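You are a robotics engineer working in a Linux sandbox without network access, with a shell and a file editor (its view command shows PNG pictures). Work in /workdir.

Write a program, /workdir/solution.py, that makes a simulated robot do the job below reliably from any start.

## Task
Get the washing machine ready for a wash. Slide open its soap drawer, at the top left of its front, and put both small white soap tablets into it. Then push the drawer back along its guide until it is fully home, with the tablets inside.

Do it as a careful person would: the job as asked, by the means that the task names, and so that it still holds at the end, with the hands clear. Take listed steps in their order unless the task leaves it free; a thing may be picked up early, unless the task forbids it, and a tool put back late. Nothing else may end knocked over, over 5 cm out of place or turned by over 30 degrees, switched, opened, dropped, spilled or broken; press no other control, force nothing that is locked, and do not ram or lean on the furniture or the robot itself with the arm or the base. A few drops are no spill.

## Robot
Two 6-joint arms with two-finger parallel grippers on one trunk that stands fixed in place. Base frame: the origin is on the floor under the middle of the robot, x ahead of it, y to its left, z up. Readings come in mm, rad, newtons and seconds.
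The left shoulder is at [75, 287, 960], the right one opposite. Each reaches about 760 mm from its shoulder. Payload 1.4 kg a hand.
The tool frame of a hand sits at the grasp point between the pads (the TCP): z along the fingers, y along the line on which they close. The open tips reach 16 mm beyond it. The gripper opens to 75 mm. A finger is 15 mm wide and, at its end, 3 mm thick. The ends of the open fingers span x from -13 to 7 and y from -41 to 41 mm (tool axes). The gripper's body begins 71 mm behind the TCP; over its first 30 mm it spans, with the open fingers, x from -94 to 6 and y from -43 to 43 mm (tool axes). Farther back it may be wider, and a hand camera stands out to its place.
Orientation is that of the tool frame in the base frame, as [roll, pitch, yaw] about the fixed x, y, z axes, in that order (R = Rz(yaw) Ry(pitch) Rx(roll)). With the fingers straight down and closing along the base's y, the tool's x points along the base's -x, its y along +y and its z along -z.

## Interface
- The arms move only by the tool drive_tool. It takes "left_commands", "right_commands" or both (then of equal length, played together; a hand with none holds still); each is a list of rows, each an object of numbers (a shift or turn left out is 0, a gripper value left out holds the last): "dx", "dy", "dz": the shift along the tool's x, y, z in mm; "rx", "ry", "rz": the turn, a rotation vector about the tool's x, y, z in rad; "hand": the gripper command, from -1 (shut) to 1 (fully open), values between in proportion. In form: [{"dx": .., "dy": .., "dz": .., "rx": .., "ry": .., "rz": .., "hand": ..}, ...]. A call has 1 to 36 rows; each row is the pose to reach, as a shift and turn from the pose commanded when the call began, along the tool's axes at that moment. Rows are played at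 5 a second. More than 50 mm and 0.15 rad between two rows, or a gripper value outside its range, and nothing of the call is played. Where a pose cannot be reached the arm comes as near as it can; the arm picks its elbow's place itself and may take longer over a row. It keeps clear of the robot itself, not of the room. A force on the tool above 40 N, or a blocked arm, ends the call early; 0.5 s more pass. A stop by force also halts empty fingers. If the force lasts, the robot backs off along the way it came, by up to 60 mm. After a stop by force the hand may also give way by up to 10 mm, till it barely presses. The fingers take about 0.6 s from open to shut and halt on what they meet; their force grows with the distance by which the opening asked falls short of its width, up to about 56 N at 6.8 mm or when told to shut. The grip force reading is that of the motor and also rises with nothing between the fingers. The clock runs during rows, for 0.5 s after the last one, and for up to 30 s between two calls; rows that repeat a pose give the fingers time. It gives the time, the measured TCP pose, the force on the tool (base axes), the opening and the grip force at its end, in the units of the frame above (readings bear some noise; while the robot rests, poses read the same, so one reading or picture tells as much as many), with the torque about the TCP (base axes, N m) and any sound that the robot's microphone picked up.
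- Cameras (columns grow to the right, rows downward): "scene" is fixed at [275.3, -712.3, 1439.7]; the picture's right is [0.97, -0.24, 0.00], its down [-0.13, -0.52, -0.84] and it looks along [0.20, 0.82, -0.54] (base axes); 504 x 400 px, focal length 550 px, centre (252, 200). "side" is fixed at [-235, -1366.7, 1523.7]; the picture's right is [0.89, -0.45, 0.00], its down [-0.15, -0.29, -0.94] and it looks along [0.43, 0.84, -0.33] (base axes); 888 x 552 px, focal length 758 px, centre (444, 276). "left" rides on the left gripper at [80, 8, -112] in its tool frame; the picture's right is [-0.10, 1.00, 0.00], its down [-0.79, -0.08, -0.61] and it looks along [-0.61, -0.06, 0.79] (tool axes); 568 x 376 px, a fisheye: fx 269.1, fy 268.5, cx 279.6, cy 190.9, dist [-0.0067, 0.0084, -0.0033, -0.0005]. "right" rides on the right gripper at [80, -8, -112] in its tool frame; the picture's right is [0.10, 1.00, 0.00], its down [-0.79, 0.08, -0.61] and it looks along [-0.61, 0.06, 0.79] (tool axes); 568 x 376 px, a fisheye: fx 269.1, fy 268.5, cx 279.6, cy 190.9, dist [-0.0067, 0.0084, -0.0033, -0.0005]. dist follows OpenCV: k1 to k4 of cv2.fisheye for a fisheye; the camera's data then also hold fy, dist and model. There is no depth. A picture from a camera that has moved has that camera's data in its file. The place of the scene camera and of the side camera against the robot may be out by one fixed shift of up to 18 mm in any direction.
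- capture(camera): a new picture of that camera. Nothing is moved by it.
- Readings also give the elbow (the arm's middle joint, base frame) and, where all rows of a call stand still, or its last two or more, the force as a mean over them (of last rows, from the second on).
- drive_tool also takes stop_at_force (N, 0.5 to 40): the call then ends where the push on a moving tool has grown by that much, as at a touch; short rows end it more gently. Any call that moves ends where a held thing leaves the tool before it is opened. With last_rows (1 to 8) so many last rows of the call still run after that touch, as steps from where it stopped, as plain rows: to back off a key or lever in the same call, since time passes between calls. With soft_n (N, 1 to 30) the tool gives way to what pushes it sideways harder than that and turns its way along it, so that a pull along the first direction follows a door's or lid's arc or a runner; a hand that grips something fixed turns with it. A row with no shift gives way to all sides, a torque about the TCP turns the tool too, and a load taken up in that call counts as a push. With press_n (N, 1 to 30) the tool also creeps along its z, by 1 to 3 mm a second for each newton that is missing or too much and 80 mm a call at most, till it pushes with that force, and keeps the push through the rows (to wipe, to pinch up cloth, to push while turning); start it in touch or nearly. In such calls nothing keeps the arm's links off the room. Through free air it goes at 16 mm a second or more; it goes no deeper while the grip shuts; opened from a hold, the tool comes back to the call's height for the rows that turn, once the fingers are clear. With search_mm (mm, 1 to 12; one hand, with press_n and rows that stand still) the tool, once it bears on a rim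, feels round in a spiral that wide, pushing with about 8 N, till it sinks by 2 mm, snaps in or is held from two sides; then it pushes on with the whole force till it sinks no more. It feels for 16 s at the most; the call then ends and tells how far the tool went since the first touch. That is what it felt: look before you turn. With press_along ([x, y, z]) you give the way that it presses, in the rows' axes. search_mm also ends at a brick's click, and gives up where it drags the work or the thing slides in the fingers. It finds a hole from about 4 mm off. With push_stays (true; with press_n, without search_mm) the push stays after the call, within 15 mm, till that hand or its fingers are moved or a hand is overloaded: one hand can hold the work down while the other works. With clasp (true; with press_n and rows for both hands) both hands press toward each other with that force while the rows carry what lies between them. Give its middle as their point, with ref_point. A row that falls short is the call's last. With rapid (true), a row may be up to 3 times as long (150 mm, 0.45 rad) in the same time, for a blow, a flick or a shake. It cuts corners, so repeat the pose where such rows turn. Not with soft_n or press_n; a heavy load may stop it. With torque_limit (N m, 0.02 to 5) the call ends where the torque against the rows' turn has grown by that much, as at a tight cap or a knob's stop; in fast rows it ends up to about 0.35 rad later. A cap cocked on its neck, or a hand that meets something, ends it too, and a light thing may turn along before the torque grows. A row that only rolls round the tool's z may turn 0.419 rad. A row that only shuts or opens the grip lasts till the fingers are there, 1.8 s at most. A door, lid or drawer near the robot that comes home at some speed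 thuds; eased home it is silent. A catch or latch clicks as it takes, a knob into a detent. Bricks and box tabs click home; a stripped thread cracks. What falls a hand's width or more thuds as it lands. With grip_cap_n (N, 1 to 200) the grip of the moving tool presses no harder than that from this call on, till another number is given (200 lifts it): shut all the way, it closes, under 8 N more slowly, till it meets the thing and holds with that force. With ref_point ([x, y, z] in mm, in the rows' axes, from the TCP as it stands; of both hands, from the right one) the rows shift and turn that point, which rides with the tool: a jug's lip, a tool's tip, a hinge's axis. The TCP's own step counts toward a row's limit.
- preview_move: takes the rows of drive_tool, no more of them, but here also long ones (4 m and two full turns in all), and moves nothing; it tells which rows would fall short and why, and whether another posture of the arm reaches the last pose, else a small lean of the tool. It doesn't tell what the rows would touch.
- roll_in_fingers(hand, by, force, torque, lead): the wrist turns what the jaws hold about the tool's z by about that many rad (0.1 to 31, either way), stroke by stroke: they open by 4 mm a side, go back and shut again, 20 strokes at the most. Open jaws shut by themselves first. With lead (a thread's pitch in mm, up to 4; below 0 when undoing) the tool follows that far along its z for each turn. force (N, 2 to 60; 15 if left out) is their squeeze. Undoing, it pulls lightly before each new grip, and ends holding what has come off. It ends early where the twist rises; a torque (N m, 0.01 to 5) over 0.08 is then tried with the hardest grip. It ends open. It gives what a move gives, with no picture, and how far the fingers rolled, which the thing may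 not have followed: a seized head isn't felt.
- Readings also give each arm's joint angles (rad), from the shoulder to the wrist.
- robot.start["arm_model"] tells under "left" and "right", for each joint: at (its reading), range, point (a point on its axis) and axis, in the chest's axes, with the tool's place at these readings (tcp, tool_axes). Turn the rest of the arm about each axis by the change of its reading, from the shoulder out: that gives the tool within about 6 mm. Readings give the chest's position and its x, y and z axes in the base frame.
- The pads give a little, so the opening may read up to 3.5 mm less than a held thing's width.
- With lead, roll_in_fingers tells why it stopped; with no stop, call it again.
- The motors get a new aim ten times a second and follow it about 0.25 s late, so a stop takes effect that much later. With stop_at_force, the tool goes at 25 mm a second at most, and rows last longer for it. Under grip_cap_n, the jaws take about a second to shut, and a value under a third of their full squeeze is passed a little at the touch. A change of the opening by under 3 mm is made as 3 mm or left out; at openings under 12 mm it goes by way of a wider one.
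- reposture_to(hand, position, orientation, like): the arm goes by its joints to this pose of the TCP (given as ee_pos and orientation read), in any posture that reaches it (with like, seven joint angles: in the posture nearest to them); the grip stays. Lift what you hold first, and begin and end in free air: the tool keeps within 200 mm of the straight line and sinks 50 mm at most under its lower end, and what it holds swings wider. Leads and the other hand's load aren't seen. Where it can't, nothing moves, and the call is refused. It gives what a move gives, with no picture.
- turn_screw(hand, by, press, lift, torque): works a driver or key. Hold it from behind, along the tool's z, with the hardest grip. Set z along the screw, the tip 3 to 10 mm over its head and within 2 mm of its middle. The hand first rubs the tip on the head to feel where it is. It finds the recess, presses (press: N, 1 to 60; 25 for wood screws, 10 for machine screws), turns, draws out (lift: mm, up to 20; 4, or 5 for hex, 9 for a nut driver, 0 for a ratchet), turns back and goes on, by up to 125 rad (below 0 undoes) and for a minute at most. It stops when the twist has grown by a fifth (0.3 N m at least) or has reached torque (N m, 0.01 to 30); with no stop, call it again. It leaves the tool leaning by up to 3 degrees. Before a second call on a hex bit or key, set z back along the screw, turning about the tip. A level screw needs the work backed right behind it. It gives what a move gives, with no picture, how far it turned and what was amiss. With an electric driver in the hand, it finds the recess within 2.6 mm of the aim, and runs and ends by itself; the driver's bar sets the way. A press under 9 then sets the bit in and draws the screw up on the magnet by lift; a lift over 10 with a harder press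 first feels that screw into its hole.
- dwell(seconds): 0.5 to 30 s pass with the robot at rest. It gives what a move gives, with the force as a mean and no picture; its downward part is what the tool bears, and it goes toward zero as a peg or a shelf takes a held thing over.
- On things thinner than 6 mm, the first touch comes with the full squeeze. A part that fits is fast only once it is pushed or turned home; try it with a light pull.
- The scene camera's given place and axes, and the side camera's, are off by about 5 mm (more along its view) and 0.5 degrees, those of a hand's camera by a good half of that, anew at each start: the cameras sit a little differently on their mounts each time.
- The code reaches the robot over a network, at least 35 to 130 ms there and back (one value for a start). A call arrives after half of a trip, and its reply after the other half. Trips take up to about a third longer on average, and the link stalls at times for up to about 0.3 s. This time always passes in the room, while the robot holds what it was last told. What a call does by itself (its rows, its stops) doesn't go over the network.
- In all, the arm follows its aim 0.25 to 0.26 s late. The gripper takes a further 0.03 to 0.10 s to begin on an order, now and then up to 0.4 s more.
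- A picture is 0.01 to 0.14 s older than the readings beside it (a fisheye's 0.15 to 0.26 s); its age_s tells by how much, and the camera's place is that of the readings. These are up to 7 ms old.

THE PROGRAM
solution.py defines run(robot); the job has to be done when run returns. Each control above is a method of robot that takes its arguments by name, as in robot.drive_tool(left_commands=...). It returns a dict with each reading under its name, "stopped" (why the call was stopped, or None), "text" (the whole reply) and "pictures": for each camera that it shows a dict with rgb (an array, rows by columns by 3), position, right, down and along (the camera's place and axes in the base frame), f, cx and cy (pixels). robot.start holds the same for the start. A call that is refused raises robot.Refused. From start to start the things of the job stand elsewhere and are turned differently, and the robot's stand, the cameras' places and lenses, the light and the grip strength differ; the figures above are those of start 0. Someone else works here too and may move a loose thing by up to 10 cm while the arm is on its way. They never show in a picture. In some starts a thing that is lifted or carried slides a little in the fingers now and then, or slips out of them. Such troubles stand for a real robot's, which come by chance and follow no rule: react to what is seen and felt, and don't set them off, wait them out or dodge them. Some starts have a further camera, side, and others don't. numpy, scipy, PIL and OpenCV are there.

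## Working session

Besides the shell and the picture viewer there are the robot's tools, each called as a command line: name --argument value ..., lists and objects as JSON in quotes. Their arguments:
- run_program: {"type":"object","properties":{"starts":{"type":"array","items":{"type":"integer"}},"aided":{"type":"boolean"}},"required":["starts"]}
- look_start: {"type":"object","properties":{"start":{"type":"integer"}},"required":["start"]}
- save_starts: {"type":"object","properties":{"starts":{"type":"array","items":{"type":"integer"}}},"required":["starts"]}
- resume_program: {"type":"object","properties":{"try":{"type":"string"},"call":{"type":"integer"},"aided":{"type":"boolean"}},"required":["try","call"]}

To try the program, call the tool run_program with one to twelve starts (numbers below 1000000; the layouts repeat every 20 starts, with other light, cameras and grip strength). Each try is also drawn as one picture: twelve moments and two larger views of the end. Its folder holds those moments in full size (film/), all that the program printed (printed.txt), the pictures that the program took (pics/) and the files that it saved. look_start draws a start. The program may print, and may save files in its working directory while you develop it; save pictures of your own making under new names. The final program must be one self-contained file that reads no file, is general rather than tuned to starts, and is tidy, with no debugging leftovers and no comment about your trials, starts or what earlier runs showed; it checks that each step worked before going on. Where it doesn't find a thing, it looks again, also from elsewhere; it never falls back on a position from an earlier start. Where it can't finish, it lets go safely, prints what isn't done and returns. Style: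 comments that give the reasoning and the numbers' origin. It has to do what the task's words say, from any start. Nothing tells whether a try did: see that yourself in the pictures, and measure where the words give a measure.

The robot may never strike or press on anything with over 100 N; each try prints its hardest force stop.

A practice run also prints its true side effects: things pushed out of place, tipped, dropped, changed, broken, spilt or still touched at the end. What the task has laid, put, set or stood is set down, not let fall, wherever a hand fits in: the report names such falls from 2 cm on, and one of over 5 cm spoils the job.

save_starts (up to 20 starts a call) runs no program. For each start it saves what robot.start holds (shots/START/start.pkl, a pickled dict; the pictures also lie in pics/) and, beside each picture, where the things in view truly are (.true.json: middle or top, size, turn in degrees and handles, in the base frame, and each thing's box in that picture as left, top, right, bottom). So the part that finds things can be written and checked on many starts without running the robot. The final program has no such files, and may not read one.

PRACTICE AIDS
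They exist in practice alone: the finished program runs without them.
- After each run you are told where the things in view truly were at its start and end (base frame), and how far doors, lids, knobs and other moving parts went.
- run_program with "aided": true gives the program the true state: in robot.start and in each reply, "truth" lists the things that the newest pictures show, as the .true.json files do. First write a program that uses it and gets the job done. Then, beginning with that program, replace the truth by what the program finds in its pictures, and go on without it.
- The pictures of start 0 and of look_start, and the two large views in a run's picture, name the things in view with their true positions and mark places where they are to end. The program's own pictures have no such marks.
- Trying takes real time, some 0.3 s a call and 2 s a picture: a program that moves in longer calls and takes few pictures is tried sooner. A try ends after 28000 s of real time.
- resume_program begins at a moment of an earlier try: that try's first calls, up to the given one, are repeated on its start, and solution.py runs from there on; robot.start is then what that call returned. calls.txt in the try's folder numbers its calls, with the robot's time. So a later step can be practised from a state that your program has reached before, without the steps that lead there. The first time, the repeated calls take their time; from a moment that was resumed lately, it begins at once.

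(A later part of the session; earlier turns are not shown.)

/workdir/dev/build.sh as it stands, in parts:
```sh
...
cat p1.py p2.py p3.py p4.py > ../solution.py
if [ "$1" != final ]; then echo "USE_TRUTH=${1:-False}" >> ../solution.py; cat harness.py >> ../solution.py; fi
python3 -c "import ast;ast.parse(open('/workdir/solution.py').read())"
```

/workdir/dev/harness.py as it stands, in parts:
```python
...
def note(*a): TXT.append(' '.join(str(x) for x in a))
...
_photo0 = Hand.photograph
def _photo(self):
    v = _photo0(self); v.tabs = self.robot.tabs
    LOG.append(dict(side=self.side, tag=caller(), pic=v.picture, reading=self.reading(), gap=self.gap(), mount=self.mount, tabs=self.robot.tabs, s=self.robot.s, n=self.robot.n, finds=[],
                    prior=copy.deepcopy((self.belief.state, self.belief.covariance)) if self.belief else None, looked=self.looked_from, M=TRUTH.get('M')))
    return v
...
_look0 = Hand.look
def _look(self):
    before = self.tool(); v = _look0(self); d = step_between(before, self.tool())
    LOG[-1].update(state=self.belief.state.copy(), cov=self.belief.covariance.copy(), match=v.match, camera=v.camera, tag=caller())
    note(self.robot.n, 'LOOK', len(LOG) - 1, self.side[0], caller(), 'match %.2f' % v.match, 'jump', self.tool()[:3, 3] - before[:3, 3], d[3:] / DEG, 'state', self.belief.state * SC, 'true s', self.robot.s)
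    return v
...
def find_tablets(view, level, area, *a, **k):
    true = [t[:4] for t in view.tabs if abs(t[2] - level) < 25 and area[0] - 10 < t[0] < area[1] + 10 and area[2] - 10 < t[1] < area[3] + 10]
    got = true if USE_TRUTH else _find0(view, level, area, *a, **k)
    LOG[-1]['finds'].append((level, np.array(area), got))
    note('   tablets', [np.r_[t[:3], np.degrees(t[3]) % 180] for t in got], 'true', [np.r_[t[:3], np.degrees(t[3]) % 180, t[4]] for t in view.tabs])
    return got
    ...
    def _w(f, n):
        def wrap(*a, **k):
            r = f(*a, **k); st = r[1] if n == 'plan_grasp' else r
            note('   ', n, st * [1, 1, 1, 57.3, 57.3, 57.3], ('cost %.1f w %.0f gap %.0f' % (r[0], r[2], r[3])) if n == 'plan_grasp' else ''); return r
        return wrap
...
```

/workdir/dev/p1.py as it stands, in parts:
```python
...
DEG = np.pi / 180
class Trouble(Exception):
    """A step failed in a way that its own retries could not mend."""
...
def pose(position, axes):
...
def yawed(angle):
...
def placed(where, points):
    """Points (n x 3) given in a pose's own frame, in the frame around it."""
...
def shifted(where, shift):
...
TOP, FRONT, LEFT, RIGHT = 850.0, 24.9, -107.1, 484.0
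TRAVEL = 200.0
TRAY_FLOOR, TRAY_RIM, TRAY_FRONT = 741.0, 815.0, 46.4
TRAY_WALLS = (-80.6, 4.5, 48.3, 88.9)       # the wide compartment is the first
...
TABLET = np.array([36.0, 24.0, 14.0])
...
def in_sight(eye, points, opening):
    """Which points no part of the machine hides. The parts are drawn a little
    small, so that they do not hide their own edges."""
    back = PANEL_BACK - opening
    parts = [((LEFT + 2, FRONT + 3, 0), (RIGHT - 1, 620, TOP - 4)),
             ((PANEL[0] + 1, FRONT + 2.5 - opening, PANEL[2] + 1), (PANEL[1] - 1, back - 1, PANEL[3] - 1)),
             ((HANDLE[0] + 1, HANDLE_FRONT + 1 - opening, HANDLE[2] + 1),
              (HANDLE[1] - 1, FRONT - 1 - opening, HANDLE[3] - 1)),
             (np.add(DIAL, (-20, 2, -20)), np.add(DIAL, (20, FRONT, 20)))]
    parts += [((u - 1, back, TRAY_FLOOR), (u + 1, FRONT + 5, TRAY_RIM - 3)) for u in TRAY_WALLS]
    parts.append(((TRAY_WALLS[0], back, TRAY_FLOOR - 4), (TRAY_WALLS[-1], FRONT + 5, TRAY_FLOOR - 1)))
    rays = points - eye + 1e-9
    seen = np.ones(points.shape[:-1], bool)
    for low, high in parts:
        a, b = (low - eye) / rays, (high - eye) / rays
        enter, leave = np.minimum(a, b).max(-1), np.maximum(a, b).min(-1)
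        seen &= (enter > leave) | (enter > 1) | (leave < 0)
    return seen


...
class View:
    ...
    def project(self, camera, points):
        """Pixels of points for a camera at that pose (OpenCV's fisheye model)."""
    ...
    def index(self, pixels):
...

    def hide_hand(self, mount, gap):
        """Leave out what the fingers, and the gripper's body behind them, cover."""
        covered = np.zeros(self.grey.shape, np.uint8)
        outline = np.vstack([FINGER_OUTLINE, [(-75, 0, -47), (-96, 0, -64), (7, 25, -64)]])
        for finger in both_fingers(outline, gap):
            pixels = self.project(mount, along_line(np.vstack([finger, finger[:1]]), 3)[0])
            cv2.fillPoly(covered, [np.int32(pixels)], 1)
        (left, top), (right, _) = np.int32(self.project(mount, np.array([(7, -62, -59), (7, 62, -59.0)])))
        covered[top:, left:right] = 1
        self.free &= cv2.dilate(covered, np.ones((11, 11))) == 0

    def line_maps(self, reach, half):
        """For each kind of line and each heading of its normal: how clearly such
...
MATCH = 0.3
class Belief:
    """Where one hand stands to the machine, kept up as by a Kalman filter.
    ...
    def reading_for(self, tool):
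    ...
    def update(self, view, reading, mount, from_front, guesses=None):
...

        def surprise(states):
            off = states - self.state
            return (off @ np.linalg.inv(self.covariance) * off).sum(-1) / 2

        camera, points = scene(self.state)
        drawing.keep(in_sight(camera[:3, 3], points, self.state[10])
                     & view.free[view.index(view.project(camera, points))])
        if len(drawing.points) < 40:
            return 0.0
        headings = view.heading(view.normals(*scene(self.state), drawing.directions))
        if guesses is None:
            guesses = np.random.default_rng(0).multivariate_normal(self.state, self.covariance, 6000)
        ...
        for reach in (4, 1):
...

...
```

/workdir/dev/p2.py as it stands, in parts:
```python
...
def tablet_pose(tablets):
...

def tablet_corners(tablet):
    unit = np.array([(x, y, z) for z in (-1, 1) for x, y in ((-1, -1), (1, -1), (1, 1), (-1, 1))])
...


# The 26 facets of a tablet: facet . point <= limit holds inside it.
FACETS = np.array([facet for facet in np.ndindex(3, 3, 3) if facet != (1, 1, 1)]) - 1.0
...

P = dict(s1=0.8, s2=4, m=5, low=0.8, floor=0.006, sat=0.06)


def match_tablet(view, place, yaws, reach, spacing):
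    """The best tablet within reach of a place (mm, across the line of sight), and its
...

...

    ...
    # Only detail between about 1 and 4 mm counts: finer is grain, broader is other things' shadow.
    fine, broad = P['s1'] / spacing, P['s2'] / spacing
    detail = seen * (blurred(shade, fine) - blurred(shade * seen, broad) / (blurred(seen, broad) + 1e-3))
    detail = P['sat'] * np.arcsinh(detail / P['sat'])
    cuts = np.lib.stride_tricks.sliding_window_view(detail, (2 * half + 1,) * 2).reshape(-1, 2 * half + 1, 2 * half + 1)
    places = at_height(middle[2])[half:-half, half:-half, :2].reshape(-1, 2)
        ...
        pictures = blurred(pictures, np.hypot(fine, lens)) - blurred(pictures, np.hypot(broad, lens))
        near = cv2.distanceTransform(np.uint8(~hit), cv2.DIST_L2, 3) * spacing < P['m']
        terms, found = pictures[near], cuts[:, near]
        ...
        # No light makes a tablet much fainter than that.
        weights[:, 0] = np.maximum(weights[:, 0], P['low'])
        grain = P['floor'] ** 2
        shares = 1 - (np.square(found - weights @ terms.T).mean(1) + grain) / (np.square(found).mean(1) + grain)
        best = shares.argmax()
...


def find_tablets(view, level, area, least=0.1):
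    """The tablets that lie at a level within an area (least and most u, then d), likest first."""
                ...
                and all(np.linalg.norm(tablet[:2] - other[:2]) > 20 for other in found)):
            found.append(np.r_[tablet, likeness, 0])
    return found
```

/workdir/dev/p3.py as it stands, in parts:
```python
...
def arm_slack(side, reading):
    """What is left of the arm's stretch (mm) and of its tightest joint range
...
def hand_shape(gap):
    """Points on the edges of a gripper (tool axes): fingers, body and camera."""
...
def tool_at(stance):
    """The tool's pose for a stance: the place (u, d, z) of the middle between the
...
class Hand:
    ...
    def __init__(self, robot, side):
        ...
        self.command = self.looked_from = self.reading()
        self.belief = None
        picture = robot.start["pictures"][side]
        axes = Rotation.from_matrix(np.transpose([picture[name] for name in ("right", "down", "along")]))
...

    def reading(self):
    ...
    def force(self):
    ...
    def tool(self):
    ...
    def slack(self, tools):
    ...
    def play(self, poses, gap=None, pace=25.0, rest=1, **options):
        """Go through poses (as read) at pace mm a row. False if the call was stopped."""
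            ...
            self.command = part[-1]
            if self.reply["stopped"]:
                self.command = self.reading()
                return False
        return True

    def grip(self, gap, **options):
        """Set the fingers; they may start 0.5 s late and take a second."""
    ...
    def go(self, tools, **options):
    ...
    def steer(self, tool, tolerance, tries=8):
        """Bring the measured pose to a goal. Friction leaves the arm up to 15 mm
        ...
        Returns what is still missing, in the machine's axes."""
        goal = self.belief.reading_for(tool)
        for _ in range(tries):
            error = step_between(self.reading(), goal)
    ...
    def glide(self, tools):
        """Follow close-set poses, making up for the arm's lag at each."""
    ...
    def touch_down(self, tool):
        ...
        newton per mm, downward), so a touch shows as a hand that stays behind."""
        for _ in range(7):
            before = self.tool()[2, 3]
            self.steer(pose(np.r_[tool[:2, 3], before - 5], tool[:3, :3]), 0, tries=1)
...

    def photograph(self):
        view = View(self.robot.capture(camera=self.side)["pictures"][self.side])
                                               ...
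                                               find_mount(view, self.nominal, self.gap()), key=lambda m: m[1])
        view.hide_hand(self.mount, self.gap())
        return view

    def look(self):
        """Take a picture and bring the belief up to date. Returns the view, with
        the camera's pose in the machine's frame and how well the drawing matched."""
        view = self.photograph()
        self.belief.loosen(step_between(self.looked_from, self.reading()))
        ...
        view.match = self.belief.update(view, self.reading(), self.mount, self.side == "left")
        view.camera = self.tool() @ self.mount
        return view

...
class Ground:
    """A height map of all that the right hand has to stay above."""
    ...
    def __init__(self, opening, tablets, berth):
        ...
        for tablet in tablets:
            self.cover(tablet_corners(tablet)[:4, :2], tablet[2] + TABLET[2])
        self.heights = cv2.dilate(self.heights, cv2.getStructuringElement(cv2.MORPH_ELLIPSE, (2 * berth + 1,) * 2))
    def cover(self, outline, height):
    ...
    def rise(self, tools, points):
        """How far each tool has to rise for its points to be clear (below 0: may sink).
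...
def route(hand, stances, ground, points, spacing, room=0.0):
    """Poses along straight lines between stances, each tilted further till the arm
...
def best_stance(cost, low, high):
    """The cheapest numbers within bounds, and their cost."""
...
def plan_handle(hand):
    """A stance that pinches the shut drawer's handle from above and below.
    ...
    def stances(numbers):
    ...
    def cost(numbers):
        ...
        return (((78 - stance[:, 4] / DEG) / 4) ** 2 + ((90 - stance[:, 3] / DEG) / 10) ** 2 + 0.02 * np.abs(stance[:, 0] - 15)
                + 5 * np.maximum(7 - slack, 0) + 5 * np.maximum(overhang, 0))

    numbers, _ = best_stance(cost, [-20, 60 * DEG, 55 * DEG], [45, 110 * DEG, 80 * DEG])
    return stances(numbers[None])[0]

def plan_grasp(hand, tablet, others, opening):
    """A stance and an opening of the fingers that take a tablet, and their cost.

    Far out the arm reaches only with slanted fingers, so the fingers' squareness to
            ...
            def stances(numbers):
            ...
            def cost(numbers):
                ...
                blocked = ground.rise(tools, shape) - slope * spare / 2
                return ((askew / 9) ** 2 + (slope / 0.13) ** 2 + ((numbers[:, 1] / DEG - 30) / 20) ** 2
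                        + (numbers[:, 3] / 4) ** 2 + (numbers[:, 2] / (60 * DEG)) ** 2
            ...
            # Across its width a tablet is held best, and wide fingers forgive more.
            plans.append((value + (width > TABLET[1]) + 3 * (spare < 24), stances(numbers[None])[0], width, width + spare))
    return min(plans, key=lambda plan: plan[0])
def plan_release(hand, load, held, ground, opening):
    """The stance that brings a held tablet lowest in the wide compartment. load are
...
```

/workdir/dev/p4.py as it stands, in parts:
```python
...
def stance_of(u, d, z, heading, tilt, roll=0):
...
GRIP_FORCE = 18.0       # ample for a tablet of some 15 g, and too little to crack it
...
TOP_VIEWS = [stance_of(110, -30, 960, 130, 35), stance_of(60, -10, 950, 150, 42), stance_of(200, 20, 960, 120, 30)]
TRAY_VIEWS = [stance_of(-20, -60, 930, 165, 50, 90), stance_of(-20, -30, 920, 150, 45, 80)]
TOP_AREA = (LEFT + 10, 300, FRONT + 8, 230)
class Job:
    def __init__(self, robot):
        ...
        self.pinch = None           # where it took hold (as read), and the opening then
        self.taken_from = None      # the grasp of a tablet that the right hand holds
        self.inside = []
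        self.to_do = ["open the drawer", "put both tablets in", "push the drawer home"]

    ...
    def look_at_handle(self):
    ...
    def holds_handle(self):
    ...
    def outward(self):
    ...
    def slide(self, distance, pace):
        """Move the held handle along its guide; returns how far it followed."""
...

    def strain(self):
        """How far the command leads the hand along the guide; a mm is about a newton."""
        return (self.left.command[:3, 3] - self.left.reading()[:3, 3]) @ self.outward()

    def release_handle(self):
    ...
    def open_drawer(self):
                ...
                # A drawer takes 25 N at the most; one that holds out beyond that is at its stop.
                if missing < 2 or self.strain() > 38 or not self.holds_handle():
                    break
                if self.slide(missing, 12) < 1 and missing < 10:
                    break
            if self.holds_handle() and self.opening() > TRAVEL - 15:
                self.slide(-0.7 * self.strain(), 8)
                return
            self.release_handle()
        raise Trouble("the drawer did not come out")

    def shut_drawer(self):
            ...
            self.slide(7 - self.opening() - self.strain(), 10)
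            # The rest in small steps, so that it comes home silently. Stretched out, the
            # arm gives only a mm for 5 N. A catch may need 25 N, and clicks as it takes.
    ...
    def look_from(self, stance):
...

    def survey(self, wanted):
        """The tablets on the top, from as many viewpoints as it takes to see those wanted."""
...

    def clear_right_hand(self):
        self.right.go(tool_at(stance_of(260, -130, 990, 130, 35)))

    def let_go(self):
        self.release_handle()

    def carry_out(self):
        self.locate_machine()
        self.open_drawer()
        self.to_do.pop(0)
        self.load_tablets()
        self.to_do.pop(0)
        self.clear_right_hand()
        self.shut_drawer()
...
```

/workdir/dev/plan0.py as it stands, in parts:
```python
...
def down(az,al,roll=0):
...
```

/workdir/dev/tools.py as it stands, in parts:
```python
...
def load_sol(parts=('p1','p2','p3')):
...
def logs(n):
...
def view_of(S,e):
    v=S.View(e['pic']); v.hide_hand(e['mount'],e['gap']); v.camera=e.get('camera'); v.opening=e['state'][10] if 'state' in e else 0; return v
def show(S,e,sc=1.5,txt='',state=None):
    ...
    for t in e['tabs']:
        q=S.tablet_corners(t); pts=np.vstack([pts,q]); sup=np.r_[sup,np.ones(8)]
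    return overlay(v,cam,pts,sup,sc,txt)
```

```bash
cd /workdir/dev; cat t6.py | head -30; sed 's/  */ /g' ../runs/009_start12/trace.txt | cut -c1-170 | head -32; grep -n "preview" *.py | head -5
```

```text
from tools import *
import types
S=types.ModuleType('S'); exec(open('p1.py').read()+open('p3.py').read(),S.__dict__)
import json
D=S.DEG
class Hd(S.Hand):
    def __init__(s,side,H): s.side=side; s.belief=S.Belief([*H,0,-135*D]+[0]*7,S.Belief.FRESH)
def truth(i):
    import glob
    T={}
    for f in glob.glob(f'../shots/{i}/pics/*.true.json'):
        for t in json.load(open(f))['things']: T[(t['name'],tuple(t['centre']))]=t
    H=[t['handles'][0] for t in T.values() if t['name'].endswith('drawer')][0]
    M=np.linalg.inv(S.pose([H[0],H[1],0],S.yawed(-135*D)))
    return H[:2],[np.r_[S.placed(M,[t['centre']])[0]-[0,0,7],(t['yaw']+135)*D] for t in T.values() if 'tablet' in t['name']]
sc=np.array([1,1,1,1/D,1/D,1/D])
for i in map(int,sys.argv[1:]):
    H,tabs=truth(i); L=Hd('left',H); R=Hd('right',H); t0=time.time()
    print(i,H,'handle',S.plan_handle(L)*sc)
    for k,t in enumerate(tabs):
        c,st,w,g=S.plan_grasp(R,t,[o for j,o in enumerate(tabs) if j!=k],198); T=S.tool_at(st)
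        cl=T[:3,1]; ask=(np.degrees(np.arctan2(cl[1],cl[0])-t[3])+45)%90-45
        held=np.linalg.inv(T)@S.pose(t[:3]+[0,0,7],S.yawed(t[3])); load=np.vstack([S.hand_shape(w+12),S.placed(np.linalg.inv(T),S.tablet_corners(t))])
        G=S.Ground(198,[],5); r=S.plan_release(R,load,held,G,198); tb=S.tool_at(r)@held
        print('  tab',t[:2],'cost %.1f'%c,st[3:]/D,w,g,'askew %.0f slope %.0f slack %.0f'%(ask,np.degrees(np.arcsin(cl[2])),R.slack(T)),'| rel',r*sc,'fall %.0f lean %.0f'%(tb[2,3]-748,np.degrees(np.arccos(tb[2,2]))),'%.1fs'%(time.time()-t0))
1 3s l locate_machine<_run_code tip [378.6 63. 946.5] lag [ 0. 0.1 -2.1] F [ 4.5 -4.3 2.1] gap 75.0 0.1 slk 209 93 
 plan_handle [ 45. 8.8 753.5 110. 67.7 90. ] 
3 8s l open_drawer<_run_code tip [ 92.2 -122.6 870.6] lag [-0.5 1.1 0.3] F [-1.3 3.8 3. ] gap 49.9 0.1 slk 233 74 
4 LOOK 1 l open_drawer<_run_code match 0.62 jump [ 4.4 -7.3 3.6] [-2. 0.3 -1.3] state [ 559.8 -75.1 -0.7 -136.1 0.8 -0.2 -8.9 -1.9 -0.3 -2. 0.2] true s [0.0]
5 10s l look_at_handle<take_handle tip [ 68.4 -53. 784.5] lag [-1.4 -0.4 4.4] F [-2.1 2.5 2.8] gap 49.9 0.1 slk 155 67 
6 LOOK 2 l look_at_handle<take_handle match 0.62 jump [ 3.4 -2.9 1.8] [0.6 0.2 0.7] state [ 560.6 -73.6 -0.9 -135.7 -0.3 -0.1 -12.7 -1.3 0.3 -1.5 0.2] true s [0.0]
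 plan_handle [ 45. 9.4 753.5 110. 69.3 90. ] 
7 12s l steer<take_handle tip [ 55.4 -19.3 764.6] lag [-1.7 -0.2 4.5] F [-3.1 4.2 3. ] gap 49.9 0.0 slk 118 64 
8 LOOK 3 l take_handle<open_drawer match 0.63 jump [ 0.4 1.3 -0.2] [ 0.9 -0.2 0.2] state [ 561. -72.9 -1. -135.5 -0.6 0.1 -11.4 -0.4 0.3 -1.4 0.7] true s [0.0]
9 14s l steer<glide tip [ 52.3 -7.8 761.9] lag [-1.6 -1.5 5.8] F [-3.3 3.2 2.6] gap 49.9 0.0 slk 108 64 
10 15s l steer<glide tip [ 47.8 0.4 758.8] lag [-1. -1.6 7.5] F [-2.6 3.6 2.9] gap 49.9 0.1 slk 100 63 
11 16s l steer<take_handle tip [ 45.3 9. 753.2] lag [-1. -2. 7.3] F [-3.7 3. 3.1] gap 49.9 0.0 slk 90 62 
12 18s l grip<take_handle tip [ 45.4 9.5 753.4] lag [-0.7 -2.4 7.5] F [-2.6 3.8 2.9] gap 29.4 52.9 slk 90 62 
13 22s l slide<open_drawer tip [ 47.5 -155.6 751.3] lag [ 21.8 -28.2 5.3] F [ 1.4 -4.6 0.5] gap 28.8 52.9 slk 273 4 
14 23s l slide<open_drawer tip [ 47.5 -155.5 751.3] lag [ 45.8 -52.6 5.3] F [ 2.5 -5.6 -0.5] gap 28.8 53.0 slk 301 -11 
15 25s l release_handle<open_drawer tip [ 47.2 -96.3 752.4] lag [ 38.7 -45. 6.5] F [-3.7 3.3 0.5] gap 28.8 53.3 slk 242 18 
16 28s l grip<release_handle tip [ 43.8 -97.6 748.9] lag [ 40.2 -41.7 3. ] F [-2.2 0.8 1. ] gap 49.9 0.1 slk 242 18 
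17 29s l release_handle<open_drawer tip [ 54.4 -132.6 753.5] lag [ 41.6 -40.4 -7.2] F [ 0.5 -2.1 -3.7] gap 49.9 0.0 slk 278 10 
18 30s l look_at_handle<take_handle tip [ 60.8 -149. 767.2] lag [ 52.9 -44.5 -11. ] F [ 3.2 -1.6 -4.4] gap 49.9 0.1 slk 307 4 
19 LOOK 4 l look_at_handle<take_handle match 0.42 jump [-1.9 -0.8 -3.4] [-2.6 0.3 -1.2] state [ 562. -71.5 -1.2 -135. 1.5 -3.2 -9.8 -2.9 1.1 -2.7 170.2] true s [105.7]
 plan_handle [ 45. 10.3 753.5 110. 71.2 90. ] 
20 32s l steer<take_handle tip [ 55.1 -143. 764.7] lag [ 48.9 -45.8 -2.4] F [-1. 0.5 3.2] gap 49.9 0.0 slk 299 1 
21 33s l steer<take_handle tip [ 53. -143.4 760.8] lag [ 49.4 -45.2 -3.7] F [-1.1 -0.2 2.1] gap 49.9 0.0 slk 298 1 
22 34s l steer<take_handle tip [ 53.3 -143.5 760.9] lag [ 49.3 -45.2 -4.1] F [-0.3 0.6 1.6] gap 49.9 0.1 slk 298 3 
23 LOOK 5 l take_handle<open_drawer match 0.37 jump [0.7 0.9 1.1] [ 0.4 -0.2 -0.1] state [ 562.3 -71.5 -1.3 -135. 0.7 -1.8 -9.4 -2.6 0.9 -2.8 170.5] true s [105.7]
24 35s l steer<glide tip [ 49.9 -131.6 761.7] lag [ 50.1 -46.5 0.3] F [-2. 1.7 1.9] gap 49.9 0.1 slk 288 4 
25 36s l steer<glide tip [ 47.7 -122.1 758.1] lag [ 49.7 -47.8 1.3] F [-2.9 1.2 3.3] gap 49.9 0.0 slk 279 8 
26 38s l steer<take_handle tip [ 43.1 -113.5 754. ] lag [ 50.2 -46.9 0.6] F [-2.7 1.9 2.5] gap 49.9 0.1 slk 270 10 
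27 38s l steer<take_handle tip [ 43.1 -113.8 752.4] lag [ 50.2 -46.5 -1.1] F [-1.2 1.1 1.6] gap 49.9 0.0 slk 270 10 
28 39s l steer<take_handle tip [ 43.5 -114.1 751.5] lag [ 49.8 -46.5 -2.4] F [-0.9 0.5 2.2] gap 49.9 0.0 slk 270 9 
29 40s l steer<take_handle tip [ 43.5 -114.1 751.4] lag [ 49.7 -46.6 -2.9] F [-1. 0. 2.1] gap 49.9 0.0 slk 270 8 
30 41s l steer<take_handle tip [ 43.2 -113.9 751.5] lag [ 50.1 -46.5 -2.8] F [-0.9 0.4 1.5] gap 49.9 0.1 slk 270 7 
e5.py:13:    r=robot.preview_move(right_commands=[{'dz':k} for k in (10,20,30,40,60)]); print(r['text'], r.keys())
```

```bash
cd /workdir/dev; cat > t16.py <<'E'
from tools import *
S=load_sol(); D=S.DEG
for H in ((560,-79),(595,-44),(595,-115),(631,-79),(666,-44),(701,-79)):
    M=S.pose([*H,0],S.yawed(-135*D)); print(H)
    for roll in (90,):
      for u in (-20,15,45):
        o=[]
        for h in (60,70,80,90,100,110):
            for t in range(80,50,-1):
                T=[M@S.tool_at([u,17-s,755,h*D,t*D,roll*D]) for s in (0,100,200)]
                sl=np.min([S.arm_slack('left',x) for x in T])
                if sl>=6: break
            w=T[2][:3,3]-44*T[2][:3,0]-166.3*T[2][:3,2]
            o.append('h%d:t%d(%d,%d)'%(h,t,w[0],w[1]))
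        print('  u',u,*o)
E
python3 t16.py
```

```text
(560, -79)
  u -20 h60:t77(356,224) h70:t71(332,202) h80:t67(312,176) h90:t65(296,150) h100:t65(284,123) h110:t67(274,95)
  u 15 h60:t74(332,197) h70:t68(308,174) h80:t65(289,149) h90:t64(273,124) h100:t65(259,98) h110:t68(248,71)
  u 45 h60:t71(311,173) h70:t66(288,150) h80:t64(268,127) h90:t64(251,103) h100:t66(237,78) h110:t69(225,50)
(595, -44)
  u -20 h60:t80(390,261) h70:t76(365,241) h80:t70(345,214) h90:t67(329,187) h100:t66(318,159) h110:t67(309,130)
  u 15 h60:t78(366,235) h70:t72(341,213) h80:t68(322,188) h90:t65(307,160) h100:t65(294,133) h110:t67(284,105)
  u 45 h60:t75(345,212) h70:t70(321,190) h80:t66(302,164) h90:t64(286,138) h100:t65(273,112) h110:t68(261,85)
(595, -115)
  u -20 h60:t80(390,190) h70:t75(365,169) h80:t72(344,145) h90:t70(327,118) h100:t71(313,91) h110:t73(303,62)
  u 15 h60:t77(366,163) h70:t73(341,143) h80:t70(320,118) h90:t70(302,93) h100:t71(288,66) h110:t74(277,37)
  u 45 h60:t75(345,141) h70:t71(321,120) h80:t70(299,97) h90:t70(281,72) h100:t71(267,45) h110:t75(255,17)
(631, -79)
  u -20 h60:t80(426,226) h70:t79(400,208) h80:t75(378,183) h90:t73(361,156) h100:t72(348,127) h110:t73(339,98)
  u 15 h60:t80(402,201) h70:t76(376,181) h80:t73(354,157) h90:t71(337,130) h100:t71(324,102) h110:t73(314,73)
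  u 45 h60:t79(380,180) h70:t74(355,158) h80:t71(334,134) h90:t70(317,108) h100:t71(303,81) h110:t73(293,52)
(666, -44)
  u -20 h60:t51(471,225) h70:t80(434,243) h80:t79(412,220) h90:t76(394,193) h100:t74(381,164) h110:t75(372,134)
  u 15 h60:t80(437,236) h70:t80(410,218) h80:t76(388,194) h90:t73(371,166) h100:t73(357,138) h110:t74(348,108)
  u 45 h60:t80(415,215) h70:t78(389,196) h80:t74(368,171) h90:t72(351,145) h100:t72(337,116) h110:t73(328,87)
(701, -79)
  u -20 h60:t51(506,190) h70:t51(485,174) h80:t51(468,155) h90:t51(454,133) h100:t51(444,109) h110:t51(438,84)
  u 15 h60:t51(481,165) h70:t51(461,149) h80:t75(423,158) h90:t79(403,135) h100:t51(419,85) h110:t51(413,59)
  u 45 h60:t51(460,144) h70:t51(440,128) h80:t79(401,139) h90:t78(382,113) h100:t78(368,84) h110:t51(392,38)
```

```bash
cd /workdir/dev; for r in 009_start2 009_start11 009_start1; do grep -E "slide<" ../runs/$r/trace.txt | sed 's/  */ /g; s/slide<//; s/gap.*slk/slk/' | cut -c1-150; echo; done; grep plan_handle ../runs/009_start*/trace.txt | sed 's/  */ /g' | awk 'NR%2==0' | head -8
```

```text
13 23s l open_drawer tip [ 16.3 -180.9 751.5] lag [ 4. -2.7 6.9] F [ 1.4 -2.2 0.3] slk 182 12 
14 24s l open_drawer tip [ 16.5 -185.3 751.4] lag [ 3.6 -2.4 6.8] F [ 1.9 -1.9 -0.3] slk 185 11 
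15 25s l open_drawer tip [ 16.7 -185.2 751.3] lag [ 1.4 -0.5 6.7] F [-0.3 -0.4 -0.7] slk 183 12 
73 128s l shut_drawer tip [ 15. 8.5 753.7] lag [2. 1.6 9.2] F [-8.2 6.1 3.1] slk 12 46 
74 129s l shut_drawer tip [ 14.9 10.2 753.6] lag [1.8 1.8 9.1] F [-7.8 5.7 3.2] slk 10 46 
75 130s l shut_drawer tip [ 14.8 12.7 753.5] lag [2.2 1.5 9. ] F [-12.8 9.2 4.3] slk 8 46 
76 131s l shut_drawer tip [ 14.6 14.4 753.6] lag [2.2 1.9 9.1] F [-14.5 9.8 5.8] slk 6 46 ['heard: click']
77 133s l shut_drawer tip [ 14.6 15.8 752.7] lag [1.8 2.3 8.2] F [-23.9 15.2 8.6] slk 4 46 
78 134s l shut_drawer tip [ 14.2 14.9 754.3] lag [0. 0. 0.] F [-5.9 3.1 1.5] slk 6 45 STOP stopped in row 2 (left hand): the force on the tool passed 

13 24s l open_drawer tip [ 14.6 -182.1 750. ] lag [ 4.8 -0.1 4.7] F [ 3.8 -1.4 0.5] slk 211 10 
14 25s l open_drawer tip [ 14.3 -183. 750. ] lag [ 6.3 -1.3 4.7] F [ 4.5 -2. -0.7] slk 214 9 
15 26s l open_drawer tip [ 14.5 -182.8 749.8] lag [3.7 1.1 4.5] F [0.7 0.8 0.3] slk 211 11 
73 129s l shut_drawer tip [ 16.2 8.4 753. ] lag [1.4 1. 7.7] F [-1.5 2.2 1.3] slk 43 48 
74 130s l shut_drawer tip [ 16. 9.1 753. ] lag [0.6 2. 7.7] F [-6.8 4.4 2.6] slk 41 48 
75 132s l shut_drawer tip [ 16.1 12.3 753. ] lag [1.4 1.1 7.7] F [-7.8 5.2 3.9] slk 40 48 
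76 133s l shut_drawer tip [ 15.9 14.1 752.8] lag [1.4 1.4 7.5] F [-13.1 8. 6. ] slk 38 48 
77 135s l shut_drawer tip [ 15.7 15. 752.9] lag [0.8 2.4 7.6] F [-12.6 7.8 5.7] slk 36 48 ['heard: click']
78 136s l shut_drawer tip [ 16.2 15.7 752.8] lag [-0.4 2.9 7.5] F [-19.5 11.2 7.1] slk 34 48 

13 24s l open_drawer tip [ -0.2 -183.7 750.4] lag [ 3. -3.8 4.8] F [ 0.7 -3.1 -0.7] slk 232 8 
14 25s l open_drawer tip [ -0. -187.4 750.3] lag [ 3. -4. 4.7] F [ 0.8 -2.4 0.6] slk 235 7 
15 26s l open_drawer tip [ 0.1 -187.2 750.3] lag [ 0.7 -1.6 4.7] F [-1.6 0. -0.4] slk 233 8 
77 133s l shut_drawer tip [ -2.2 6.4 753.9] lag [1.9 0.5 8.4] F [-4.5 4.7 2.7] slk 62 39 
78 134s l shut_drawer tip [ -2.4 8. 754.2] lag [1.8 0.9 8.6] F [-4.7 4.1 1.5] slk 60 39 
79 136s l shut_drawer tip [ -2.4 9. 754. ] lag [1.1 1.7 8.5] F [-7.3 5.7 3.9] slk 58 39 
80 137s l shut_drawer tip [ -2.6 10. 753.7] lag [0.5 2.6 8.2] F [-11.9 9.4 6.6] slk 56 39 
81 138s l shut_drawer tip [ -2.7 12.2 754. ] lag [0.7 2.5 8.4] F [-13.3 9.3 6.7] slk 54 39 ['heard: click']
82 140s l shut_drawer tip [ -2.8 12.7 753.5] lag [-0.2 3.6 7.9] F [-24.8 17.8 11. ] slk 52 39 

../runs/009_start0/trace.txt: plan_handle [ 17.7 10.3 753.5 75.8 69.5 90. ] 
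../runs/009_start1/trace.txt: plan_handle [ -2.4 12.8 753.5 85.7 73. 90. ] 
../runs/009_start11/trace.txt: plan_handle [ 15. 15.2 753.5 89.2 77.2 90. ] 
../runs/009_start12/trace.txt: plan_handle [ 45. 9.4 753.5 110. 69.3 90. ] 
../runs/009_start12/trace.txt: plan_handle [ 45. 9.9 753.5 110. 70.3 90. ] 
../runs/009_start2/trace.txt: plan_handle [ 15. 15.7 753.5 90. 78. 90. ] 
../runs/009_start7/trace.txt: plan_handle [ 15. 15.7 753.5 90. 78. 90. ] 
```

```bash
cd /workdir/dev; sed -i 's/seen = np.ones(points.shape\[:-1\], bool)/seen = np.ones(rays.shape[:-1], bool)/' p1.py; cat > t17.py <<'E'
from tools import *
S=load_sol(); D=S.DEG
e=logs('9_2')[4]; v=view_of(S,e)
class Hd(S.Hand):
    def __init__(s,side,H): s.side=side; s.belief=S.Belief([*H,0,-135*D]+[0]*7,S.Belief.FRESH); s.mount=e['mount']
u,d=np.meshgrid(np.linspace(-74,-2,7),np.linspace(-146,15,9)); floor=np.c_[u.ravel(),d.ravel(),np.full(u.size,752.)]
clear=cv2.distanceTransform(np.uint8(v.free),cv2.DIST_L2,3)
G=S.Ground(200,[],12); shape=S.hand_shape(75)
def parts(h,st):
    T=S.tool_at(st); C=T@h.mount; vis=np.minimum(clear[v.index(v.project(C,floor))]/15,1)*S.in_sight(C[:,None,:3,3],floor,200)
    return vis.mean(1),h.slack(T),G.rise(T,shape),C[:,:3,3]
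for H in ((560,-79),(595,-44),(631,-79),(666,-44),(701,-79)):
    h=Hd('right',H)
    for lo,hi in ((30,110),(-110,-30),(-30,30)):
        def cost(st):
            vis,sl,ri,c=parts(h,st); return -vis+c[:,2]/1500+.1*np.maximum(5-sl,0)+.1*np.maximum(ri+25,0)+.01*np.maximum(-95-S.placed(S.tool_at(st),shape)[...,0].min(1),0)
        b,c=S.best_stance(cost,[-80,-200,880,110*D,0,lo*D],[100,100,1050,220*D,70*D,hi*D]); vis,sl,ri,c=parts(h,b[None]); print(H,(b*[1,1,1,1/D,1/D,1/D]).round(),'vis %.2f'%vis[0],c[0].round())
E
python3 t17.py
```

```text
(560, -79) [-54. -48. 901. 132.  52.  87.] vis 1.00 [ -42. -182.  970.]
(560, -79) [-16. -49. 880. 197.  16. -68.] vis 1.00 [ 15.  43. 997.]
(560, -79) [  6. -85. 880. 116.  10.  30.] vis 0.99 [  19. -186.  992.]
(595, -44) [-66. -46. 891. 128.  48.  82.] vis 1.00 [ -62. -181.  960.]
(595, -44) [-52. -74. 899. 206.  54. -81.] vis 1.00 [  7.  45. 972.]
(595, -44) [  3. -97. 880. 123.  27.  28.] vis 0.76 [  45. -219.  959.]
(631, -79) [-66. -47. 895. 126.  49.  82.] vis 1.00 [ -65. -182.  964.]
(631, -79) [-63. -78. 907. 204.  49. -81.] vis 1.00 [ -6.  37. 988.]
(631, -79) [ -45. -102.  880.  126.   41.   30.] vis 0.78 [  10. -234.  927.]
(666, -44) [-36. -48. 901. 135.  56.  93.] vis 1.00 [ -17. -182.  968.]
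(666, -44) [-55. -70. 898. 201.  55. -80.] vis 1.00 [ 17.  44. 967.]
(666, -44) [ -66. -200.  951.  151.   55.   30.] vis 0.57 [  47. -300.  963.]
(701, -79) [-45. -47. 904. 132.  53.  90.] vis 1.00 [ -32. -182.  973.]
(701, -79) [-70. -65. 905. 195.  56. -81.] vis 0.99 [ 12.  42. 974.]
(701, -79) [  17. -128.  917.  127.   40.   28.] vis 0.56 [  78. -257.  965.]
```

```bash
cd /workdir/dev; python3 - <<'E'
# ---- p1
s=open('p1.py').read()
s=s.replace('''    def hide_hand(self, mount, gap):
        """Leave out what the fingers, and the gripper's body behind them, cover."""
''','''    def hide_hand(self, mount, gap, load=()):
        """Leave out what the fingers, the gripper's body and a load (its corners) cover."""
''')
s=s.replace('''        covered[top:, left:right] = 1
''','''        covered[top:, left:right] = 1
        if len(load):
            cv2.fillConvexPoly(covered, cv2.convexHull(np.int32(self.project(mount, load))), 1)
''')
s=s.replace("if len(drawing.points) < 40:","if len(drawing.points) < 25:")
open('p1.py','w').write(s)
# ---- p2
s=open('p2.py').read()
s=s.replace("P = dict(s1=0.8, s2=4, m=5, low=0.8, floor=0.006, sat=0.06)\n\n\n","")
s=s.replace("P['s1'] / spacing, P['s2'] / spacing","0.8 / spacing, 4 / spacing")
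s=s.replace("    detail = P['sat'] * np.arcsinh(detail / P['sat'])\n","    # Stronger edges than a tablet's own are toned down.\n    detail = 0.06 * np.arcsinh(detail / 0.06)\n")
s=s.replace("< P['m']","< 5").replace("P['low']","0.7").replace("        grain = P['floor'] ** 2\n","        grain = 0.006 ** 2\n")
s=s.replace("def find_tablets(view, level, area, least=0.1):","""# A tablet in full view has a likeness of 0.4 to 0.7, the hem of a cloth up to 0.25.
LIKENESS = 0.3


def find_tablets(view, level, area, least=LIKENESS):""")
s=s.replace("found.append(np.r_[tablet, likeness, 0])","found.append(tablet)")
open('p2.py','w').write(s)
# ---- p3
s=open('p3.py').read()
s=s.replace('''            if self.reply["stopped"]:
                self.command = self.reading()
                return False
        return True
''','''            # Friction explains 15 mm of lag. Much more with no force means that the
            # robot has cut the move short, to keep clear of itself.
            lag = np.linalg.norm((self.command - self.reading())[:2, 3])
            self.stopped = bool(self.reply["stopped"]) or lag > 28 and np.linalg.norm(self.force()) < 12
            if self.stopped:
                self.command = self.reading()
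                return False
        return True
''')
s=s.replace("        self.belief = None\n","        self.belief, self.stopped = None, False\n")
s=s.replace('''            if self.reply["stopped"]:
                return False
        return True

    def touch_down''','''            if self.stopped:
                return False
        return True

    def touch_down''')
s=s.replace('''        goal = self.belief.reading_for(tool)
        for _ in range(tries):''','''        goal, self.stopped = self.belief.reading_for(tool), False
        for _ in range(tries):''')
a=s.index("        for _ in range(7):\n            before"); b=s.index("    def photograph")
s=s[:a]+'''        halts = 0
        for _ in range(8):
            before = self.tool()[2, 3]
            self.steer(pose(np.r_[tool[:2, 3], before - 5], tool[:3, :3]), 0, tries=1)
            above = self.tool()[2, 3] - tool[2, 3]
            halts = halts + 1 if before - self.tool()[2, 3] < 1.5 else 0
            # One halt may be friction; it counts only where the pictures put the surface too.
            if halts >= (1 if above < 1 else 2) or above < -8 or self.stopped:
                return

'''+s[b:]
s=s.replace("def photograph(self):","def photograph(self, load=()):").replace("view.hide_hand(self.mount, self.gap())","view.hide_hand(self.mount, self.gap(), load)")
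s=s.replace('''    def look(self):
        """Take a picture and bring the belief up to date. Returns the view, with
        the camera's pose in the machine's frame and how well the drawing matched."""
        view = self.photograph()''','''    def look(self, load=()):
        """Take a picture and bring the belief up to date. Returns the view, with the camera's
        pose in the machine's frame, the drawer's opening and how well the drawing matched."""
        view = self.photograph(load)''')
s=s.replace("        view.camera = self.tool() @ self.mount\n","        view.camera, view.opening = self.tool() @ self.mount, self.belief.state[10]\n")
s=s.replace("[-20, 60 * DEG, 55 * DEG], [45, 110 * DEG, 80 * DEG]","[-20, 60 * DEG, 55 * DEG], [35, 92 * DEG, 80 * DEG]")
s=s.replace("5 * np.maximum(7 - slack, 0)","5 * np.maximum(5 - slack, 0)")
s=s.replace("    numbers, _ = best_stance(cost, [-20,","    # Turned to the left of square, the wrist would come up against the robot's trunk.\n    numbers, _ = best_stance(cost, [-20,")
open('p3.py','w').write(s)
# ---- p4
s=open('p4.py').read()
s=s.replace("TRAY_VIEWS = [stance_of(-20, -60, 930, 165, 50, 90), stance_of(-20, -30, 920, 150, 45, 80)]","TRAY_VIEWS = [stance_of(-45, -47, 905, 132, 53, 90), stance_of(-50, -70, 905, 198, 54, -80)]")
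s=s.replace('''        self.taken_from = None      # the grasp of a tablet that the right hand holds
        self.inside = []
''','''        self.taken_from = None      # the stance at which the right hand took what it holds
        self.inside = []            # the tablets last seen in the drawer
        self.misses = []            # places where a tablet was sought in vain
''')
s=s.replace('''                if missing < 2 or self.strain() > 38 or not self.holds_handle():
                    break
                if self.slide(missing, 12) < 1 and missing < 10:
                    break
            if self.holds_handle() and self.opening() > TRAVEL - 15:''','''                if missing < 2 or -self.push() > 30 or not self.holds_handle():
                    break
                if self.slide(missing, 12) < 1 and (missing < 10 or hand.stopped):
                    break
            # Three quarters of the way leave the other hand room enough.
            if self.holds_handle() and self.opening() > 0.75 * TRAVEL:''')
s=s.replace('''    def strain(self):
        """How far the command leads the hand along the guide; a mm is about a newton."""
''','''    def push(self):
        return self.left.force() @ self.outward()

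    def strain(self):
        """How far the command leads the hand along the guide."""
''')
a=s.index("            # The rest in small steps"); b=s.index("            self.release_handle()\n            self.look_at_handle()")
s=s[:a]+'''            # The rest by millimetres, so that it comes home silently: stretched out, the arm
            # pushes up to 10 N harder for each. A catch may need 25 N, and clicks as it takes.
            clicked = False
            for _ in range(45):
                stands = self.slide(-1 if self.push() > 8 else -2, 1) < 0.6
                clicked |= "click" in hand.reply["text"]
                if stands and self.push() > (18 if clicked else 29) or hand.stopped:
                    break
'''+s[b:]
a=s.index("    def survey(self"); b=s.index("    def clear_right_hand")
s=s[:a]+'''    def misses_at(self, tablet):
        return sum(np.linalg.norm(tablet[:2] - place) < 15 for place in self.misses)

    def survey(self, wanted):
        """The tablets on the top, from as many viewpoints as it takes to see those wanted.
        If none is plain, faint ones are worth a closer look."""
        tablets, views = [], []

        def gather(view, least):
            tablets.extend([new for new in find_tablets(view, TOP, TOP_AREA, least) if self.misses_at(new) < 3
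                            and all(np.linalg.norm(new[:2] - old[:2]) > 20 for old in tablets)])

        for stance in TOP_VIEWS:
            view = self.look_from(stance)
            if view.match > MATCH:
                views.append(view)
                gather(view, LIKENESS)
            if len(tablets) >= max(wanted, 1):
                break
        if wanted > 0 and not tablets:
            for view in views:
                gather(view, 0.7 * LIKENESS)
        return tablets

    def pick(self, tablet, others):
        """Take a tablet and lift it a little. Returns where the hand then stands and the
        tablet's pose in the tool; None if it was not there or the fingers did not get it."""
        hand, opening = self.right, self.right.belief.state[10]
        _, stance, gap = plan_grasp(hand, tablet, others, opening)

        def hover(back, up):
            toward = np.array([np.cos(stance[3]), np.sin(stance[3]), 0, 0, 0, 0])
            return stance - back * toward + [0, 0, up, 0, 0, 0]

        # Two looks on the way in: the arm's error shifts, and the tablet may have been moved.
        for back, up in ((70, 85), (22, 42)):
            ground = self.ground(others + [tablet], 5)
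            hand.go(route(hand, [hover(back, up)], ground, hand_shape(gap), 30, room=10), gap=gap)
            seen = find_tablets(hand.look(), TOP, np.repeat(tablet[:2], 2) + [-25, 25, -25, 25], 0.85 * LIKENESS)
            if not seen:
                return None
            tablet, before = seen[0], stance
            _, stance, gap = plan_grasp(hand, tablet, others, opening, before if up < 50 else None)
        ground, shape = self.ground(others, 2), hand_shape(gap)
        if abs(gap - hand.gap()) > 3:
            hand.grip(gap)
        if hand.glide(route(hand, [hover(22, 42), hover(4, 22), hover(0, 12)], ground, shape, 16)):
            hand.touch_down(tool_at(stance))
            hand.grip(0, grip_cap_n=GRIP_FORCE)
        held = np.linalg.inv(hand.tool()) @ tablet_pose(tablet)
        held[1, 3] = 0      # the fingers centre it
        if self.holds_tablet():
            self.taken_from = stance
        else:
            hand.grip(gap)
        hand.go(route(hand, [hover(0, 15), hover(12, 32)], ground, shape, 20), pace=8)
        return (hover(12, 32), held) if self.holds_tablet() else None

    def holds_tablet(self):
        # From its thickness, less the pads' give, to its diagonal.
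        hand = self.right
        return 10 < hand.gap() < 44 and hand.reply["right_grip_force"] > 5 and "left the tool" not in hand.reply["text"]

    def deliver(self, lifted, held, others):
        """Set the held tablet down in the wide compartment. False if it slipped on the way."""
        hand = self.right
        corners = placed(held, TABLET_CORNERS)
        load = np.vstack([hand_shape(hand.gap() + 12), corners])
        release = plan_release(hand, load, held, self.ground(self.inside, 5), hand.belief.state[10])
        # Low over the top, and off it only at the compartment's mouth: never over the floor.
        mouth = np.r_[release[0] + 10, FRONT + 25, lifted[2], (lifted[3:] + release[3:]) / 2]
        above = np.r_[release[:2], TOP + 15, release[3:]]
        for way in ([lifted, mouth], [mouth, above]):
            if not hand.go(route(hand, way, self.ground(others), load, 25, room=14), pace=20):
                self.raise_hand(10)
            if not self.holds_tablet():
                return False
        hand.look(corners)
        ground = self.ground(self.inside, 5)
        release = plan_release(hand, load, held, ground, hand.belief.state[10])
        above = np.r_[release[:2], TRAY_RIM + 30, release[3:]]
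        path = route(hand, [above, release], ground, load, 14)
        if hand.glide(path):
            hand.steer(path[-1], 3.5, tries=2)
        kept = self.holds_tablet()
        if kept:
            hand.grip(hand.gap() + 12)
        hand.glide([tool for tool in path[::-1] if tool[2, 3] > hand.tool()[2, 3] + 5])
        hand.go(route(hand, [above + [10, 0, 45, 0, 0, 0]], ground, load, 30, room=20), pace=15)
        return kept

    def raise_hand(self, distance):
        if "left the tool" not in self.right.reply["text"]:
            self.right.play([shifted(self.right.command, [0, 0, distance])], pace=10)

    def look_inside(self, expected):
        """Find the tablets in the wide compartment, from its other end too if one is missing."""
        self.inside = []
        for stance in TRAY_VIEWS:
            view = self.look_from(stance)
            area = (TRAY_WALLS[0] + 4, TRAY_WALLS[1] - 4, TRAY_FRONT - view.opening, FRONT + 20)
            self.inside = max(self.inside, find_tablets(view, TRAY_FLOOR, area, 0.7 * LIKENESS)[:2], key=len)
            if len(self.inside) >= expected:
                return

    def load_tablets(self):
        hand, state = self.right, self.left.belief.state
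        # The other arm has errors of its own: of the left one's belief only the machine's place carries over.
        hand.belief = Belief(np.r_[state[:4], np.zeros(6), self.opening()],
                             np.r_[8, 8, 4, 2 * DEG, Belief.FRESH[4:10], 5])
        set_down = fell_in = 0
        for _ in range(14):
            tablets = self.survey(2 - max(set_down, len(self.inside)))
            if not tablets:
                break
            # The one that is easiest to get at goes first; that makes room for the other.
            choices = [(tablet, [other for other in tablets if other is not tablet]) for tablet in tablets]
            tablet, others = min(choices, key=lambda choice: plan_grasp(hand, *choice, hand.belief.state[10])[0]
                                 + 20 * self.misses_at(choice[0]))
            grasp = self.pick(tablet, others)
            if grasp is None:
                self.misses.append(tablet[:2])
            elif self.deliver(*grasp, others):
                set_down += 1
                self.look_inside(set_down)
            elif hand.tool()[1, 3] < FRONT + 30:
                fell_in += 1
                self.look_inside(set_down + fell_in)
            self.taken_from = None
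            if set_down == 2:
                break
        # One tablet may hide the other, so what the fingers felt counts as well.
        count = max(len(self.inside), set_down + fell_in * (not tablets))
        if count < 2:
            raise Trouble("only %d of the tablets got into the drawer" % count)

'''+s[b:]
s=s.replace('''    def let_go(self):
        self.release_handle()
''','''    def let_go(self):
        """Put back a tablet that is still held, and take the hands off everything."""
        if self.taken_from is not None and self.holds_tablet():
            hand, above = self.right, self.taken_from + [0, 0, 35, 0, 0, 0]
            hand.go([shifted(hand.tool(), [0, 0, max(TOP + 50 - hand.tool()[2, 3], 0)]), tool_at(above)], pace=15)
            hand.touch_down(tool_at(self.taken_from))
            hand.grip(hand.gap() + 15)
            hand.go(tool_at(above), pace=10)
        self.release_handle()
''')
open('p4.py','w').write(s)
s=open('p2.py').read()
a=s.index("def tablet_corners"); b=s.index("# The 26 facets")
s=s[:a]+'''TABLET_CORNERS = TABLET / 2 * [(x, y, z) for z in (-1, 1) for x, y in ((-1, -1), (1, -1), (1, 1), (-1, 1))]
'''+s[b:]
open('p2.py','w').write(s)
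s=open('p3.py').read()
s=s.replace("self.cover(tablet_corners(tablet)[:4, :2]","self.cover(placed(tablet_pose(tablet), TABLET_CORNERS)[:4, :2]")
s=s.replace('''def plan_grasp(hand, tablet, others, opening):
    """A stance and an opening of the fingers that take a tablet, and their cost.
''','''def plan_grasp(hand, tablet, others, opening, like=None):
    """The cost, the stance and the opening of the fingers for taking a tablet; if
    an earlier stance is given, turned much like that one.
''')
s=s.replace('''                return ((askew / 9) ** 2 +''','''                change = 0 if like is None else np.square((numbers[:, :3] - like[3:]) / (8 * DEG)).sum(1)
                return (change + (askew / 9) ** 2 +''')
s=s.replace("stances(numbers[None])[0], width, width + spare))","stances(numbers[None])[0], width + spare))")
open('p3.py','w').write(s)
# ---- harness
s=open('harness.py').read()
s=s.replace("def _photo(self):\n    v = _photo0(self);","def _photo(self, load=()):\n    v = _photo0(self, load);").replace("def _look(self):","def _look(self, load=()):").replace("v = _look0(self);","v = _look0(self, load);")
s=s.replace("gap=self.gap(), mount","gap=self.gap(), load=load, mount")
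s=s.replace("('cost %.1f w %.0f gap %.0f' % (r[0], r[2], r[3]))","('cost %.1f gap %.0f' % (r[0], r[2]))")
s=s.replace("note('   tablets', [np.r_[t[:3], np.degrees(t[3]) % 180] for t in got]","note('   tablets', [np.r_[t[:3], np.degrees(t[3]) % 180, 100 * match_tablet(view, t[:3], [t[3]], 2, 1.)[0]] for t in got]")
open('harness.py','w').write(s)
s=open('tools.py').read()
s=s.replace("q=S.tablet_corners(t)","q=S.placed(S.tablet_pose(t[:4]),S.TABLET_CORNERS)").replace("v.hide_hand(e['mount'],e['gap'])","v.hide_hand(e['mount'],e['gap'],e.get('load',()))")
open('tools.py','w').write(s)
E
./build.sh; python3 - <<'E'
import sys; sys.path.insert(0,'/workdir/dev')
from tools import *
S=load_sol(); D=S.DEG
class Hd(S.Hand):
    def __init__(s,side,H): s.side=side; s.belief=S.Belief([*H,0,-135*D]+[0]*7,S.Belief.FRESH)
for H in ((560,-79),(595,-44),(595,-115),(631,-79),(666,-44),(666,-114),(701,-79)): print(H,S.plan_handle(Hd('left',H))*[1,1,1,1/D,1/D,1/D])
for r in ('8_6','9_2','9_11','9_7','9_1','9_0'):
    L=pickle.load(open(f'/tmp/L{r}.pkl','rb'))
    for i,e in enumerate(L):
        if e['finds'] and e['finds'][0][0]<800:
            v=view_of(S,e); got=S.find_tablets(v,741,(-77,0,-154,45),.12)
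            print(r,i,[np.r_[g[:2],g[3]*57.3,100*S.match_tablet(v,g[:3],[g[3]],2,1.)[0]].round().tolist() for g in got],'true',[np.r_[t[:3],t[3]*57.3%180].round().tolist() for t in e['tabs'] if t[2]<800])
E
```

```text
(560, -79) [ 16.5   9.6 754.6  75.2  66.   90. ]
(595, -44) [ 15.9  11.2 754.6  75.8  69.5  90. ]
(595, -115) [ 15.   12.6 754.6  92.   70.1  90. ]
(631, -79) [ -3.5  13.6 754.6  85.4  72.9  90. ]
(666, -44) [ -2.   15.1 754.6  86.4  75.8  90. ]
(666, -114) [ 15.   16.5 754.6  89.9  77.8  90. ]
(701, -79) [ 15.   16.6 754.6  90.   78.   90. ]
8_6 8 [[-34.0, -97.0, 90.0, 22.0], [-35.0, -58.0, 90.0, 16.0], [-27.0, -132.0, 90.0, 14.0]] true [[-30.0, -95.0, 741.0, 95.0]]
8_6 13 [[-33.0, -99.0, 173.0, 21.0], [-41.0, -69.0, 173.0, 15.0], [-36.0, -131.0, 90.0, 14.0]] true [[-25.0, -100.0, 755.0, 175.0], [-30.0, -95.0, 741.0, 95.0]]
9_2 10 [[-49.0, -61.0, 98.0, 26.0], [-41.0, -97.0, 98.0, 18.0]] true [[-42.0, -98.0, 741.0, 92.0]]
9_2 17 [[-46.0, -120.0, 173.0, 27.0], [-55.0, -81.0, 0.0, 22.0], [-34.0, -89.0, 90.0, 12.0]] true [[-38.0, -96.0, 755.0, 176.0], [-42.0, -98.0, 741.0, 92.0]]
9_11 10 [[-45.0, -95.0, 90.0, 65.0], [-48.0, -57.0, 90.0, 27.0]] true [[-44.0, -95.0, 741.0, 88.0]]
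9_11 17 [[-45.0, -94.0, 90.0, 52.0], [-48.0, -57.0, 90.0, 29.0]] true [[-12.0, -86.0, 746.0, 89.0], [-44.0, -95.0, 741.0, 88.0]]
9_7 10 [[-35.0, -111.0, 173.0, 25.0], [-42.0, -83.0, 173.0, 18.0], [-35.0, -139.0, 90.0, 13.0]] true [[-35.0, -108.0, 741.0, 179.0]]
9_7 17 [[-38.0, -111.0, 0.0, 26.0], [-32.0, -138.0, 90.0, 14.0], [-52.0, -76.0, 75.0, 10.0]] true [[-21.0, -102.0, 755.0, 94.0], [-35.0, -108.0, 741.0, 178.0]]
9_1 10 [[-37.0, -105.0, 0.0, 38.0], [-40.0, -78.0, 0.0, 26.0]] true [[-34.0, -103.0, 741.0, 179.0]]
9_1 17 [[-37.0, -105.0, 0.0, 44.0], [-33.0, -67.0, 90.0, 37.0]] true [[-30.0, -66.0, 741.0, 80.0], [-34.0, -103.0, 741.0, 179.0]]
9_0 14 [[-37.0, -104.0, 0.0, 43.0], [-40.0, -76.0, 0.0, 11.0]] true [[-35.0, -103.0, 741.0, 2.0]]
```

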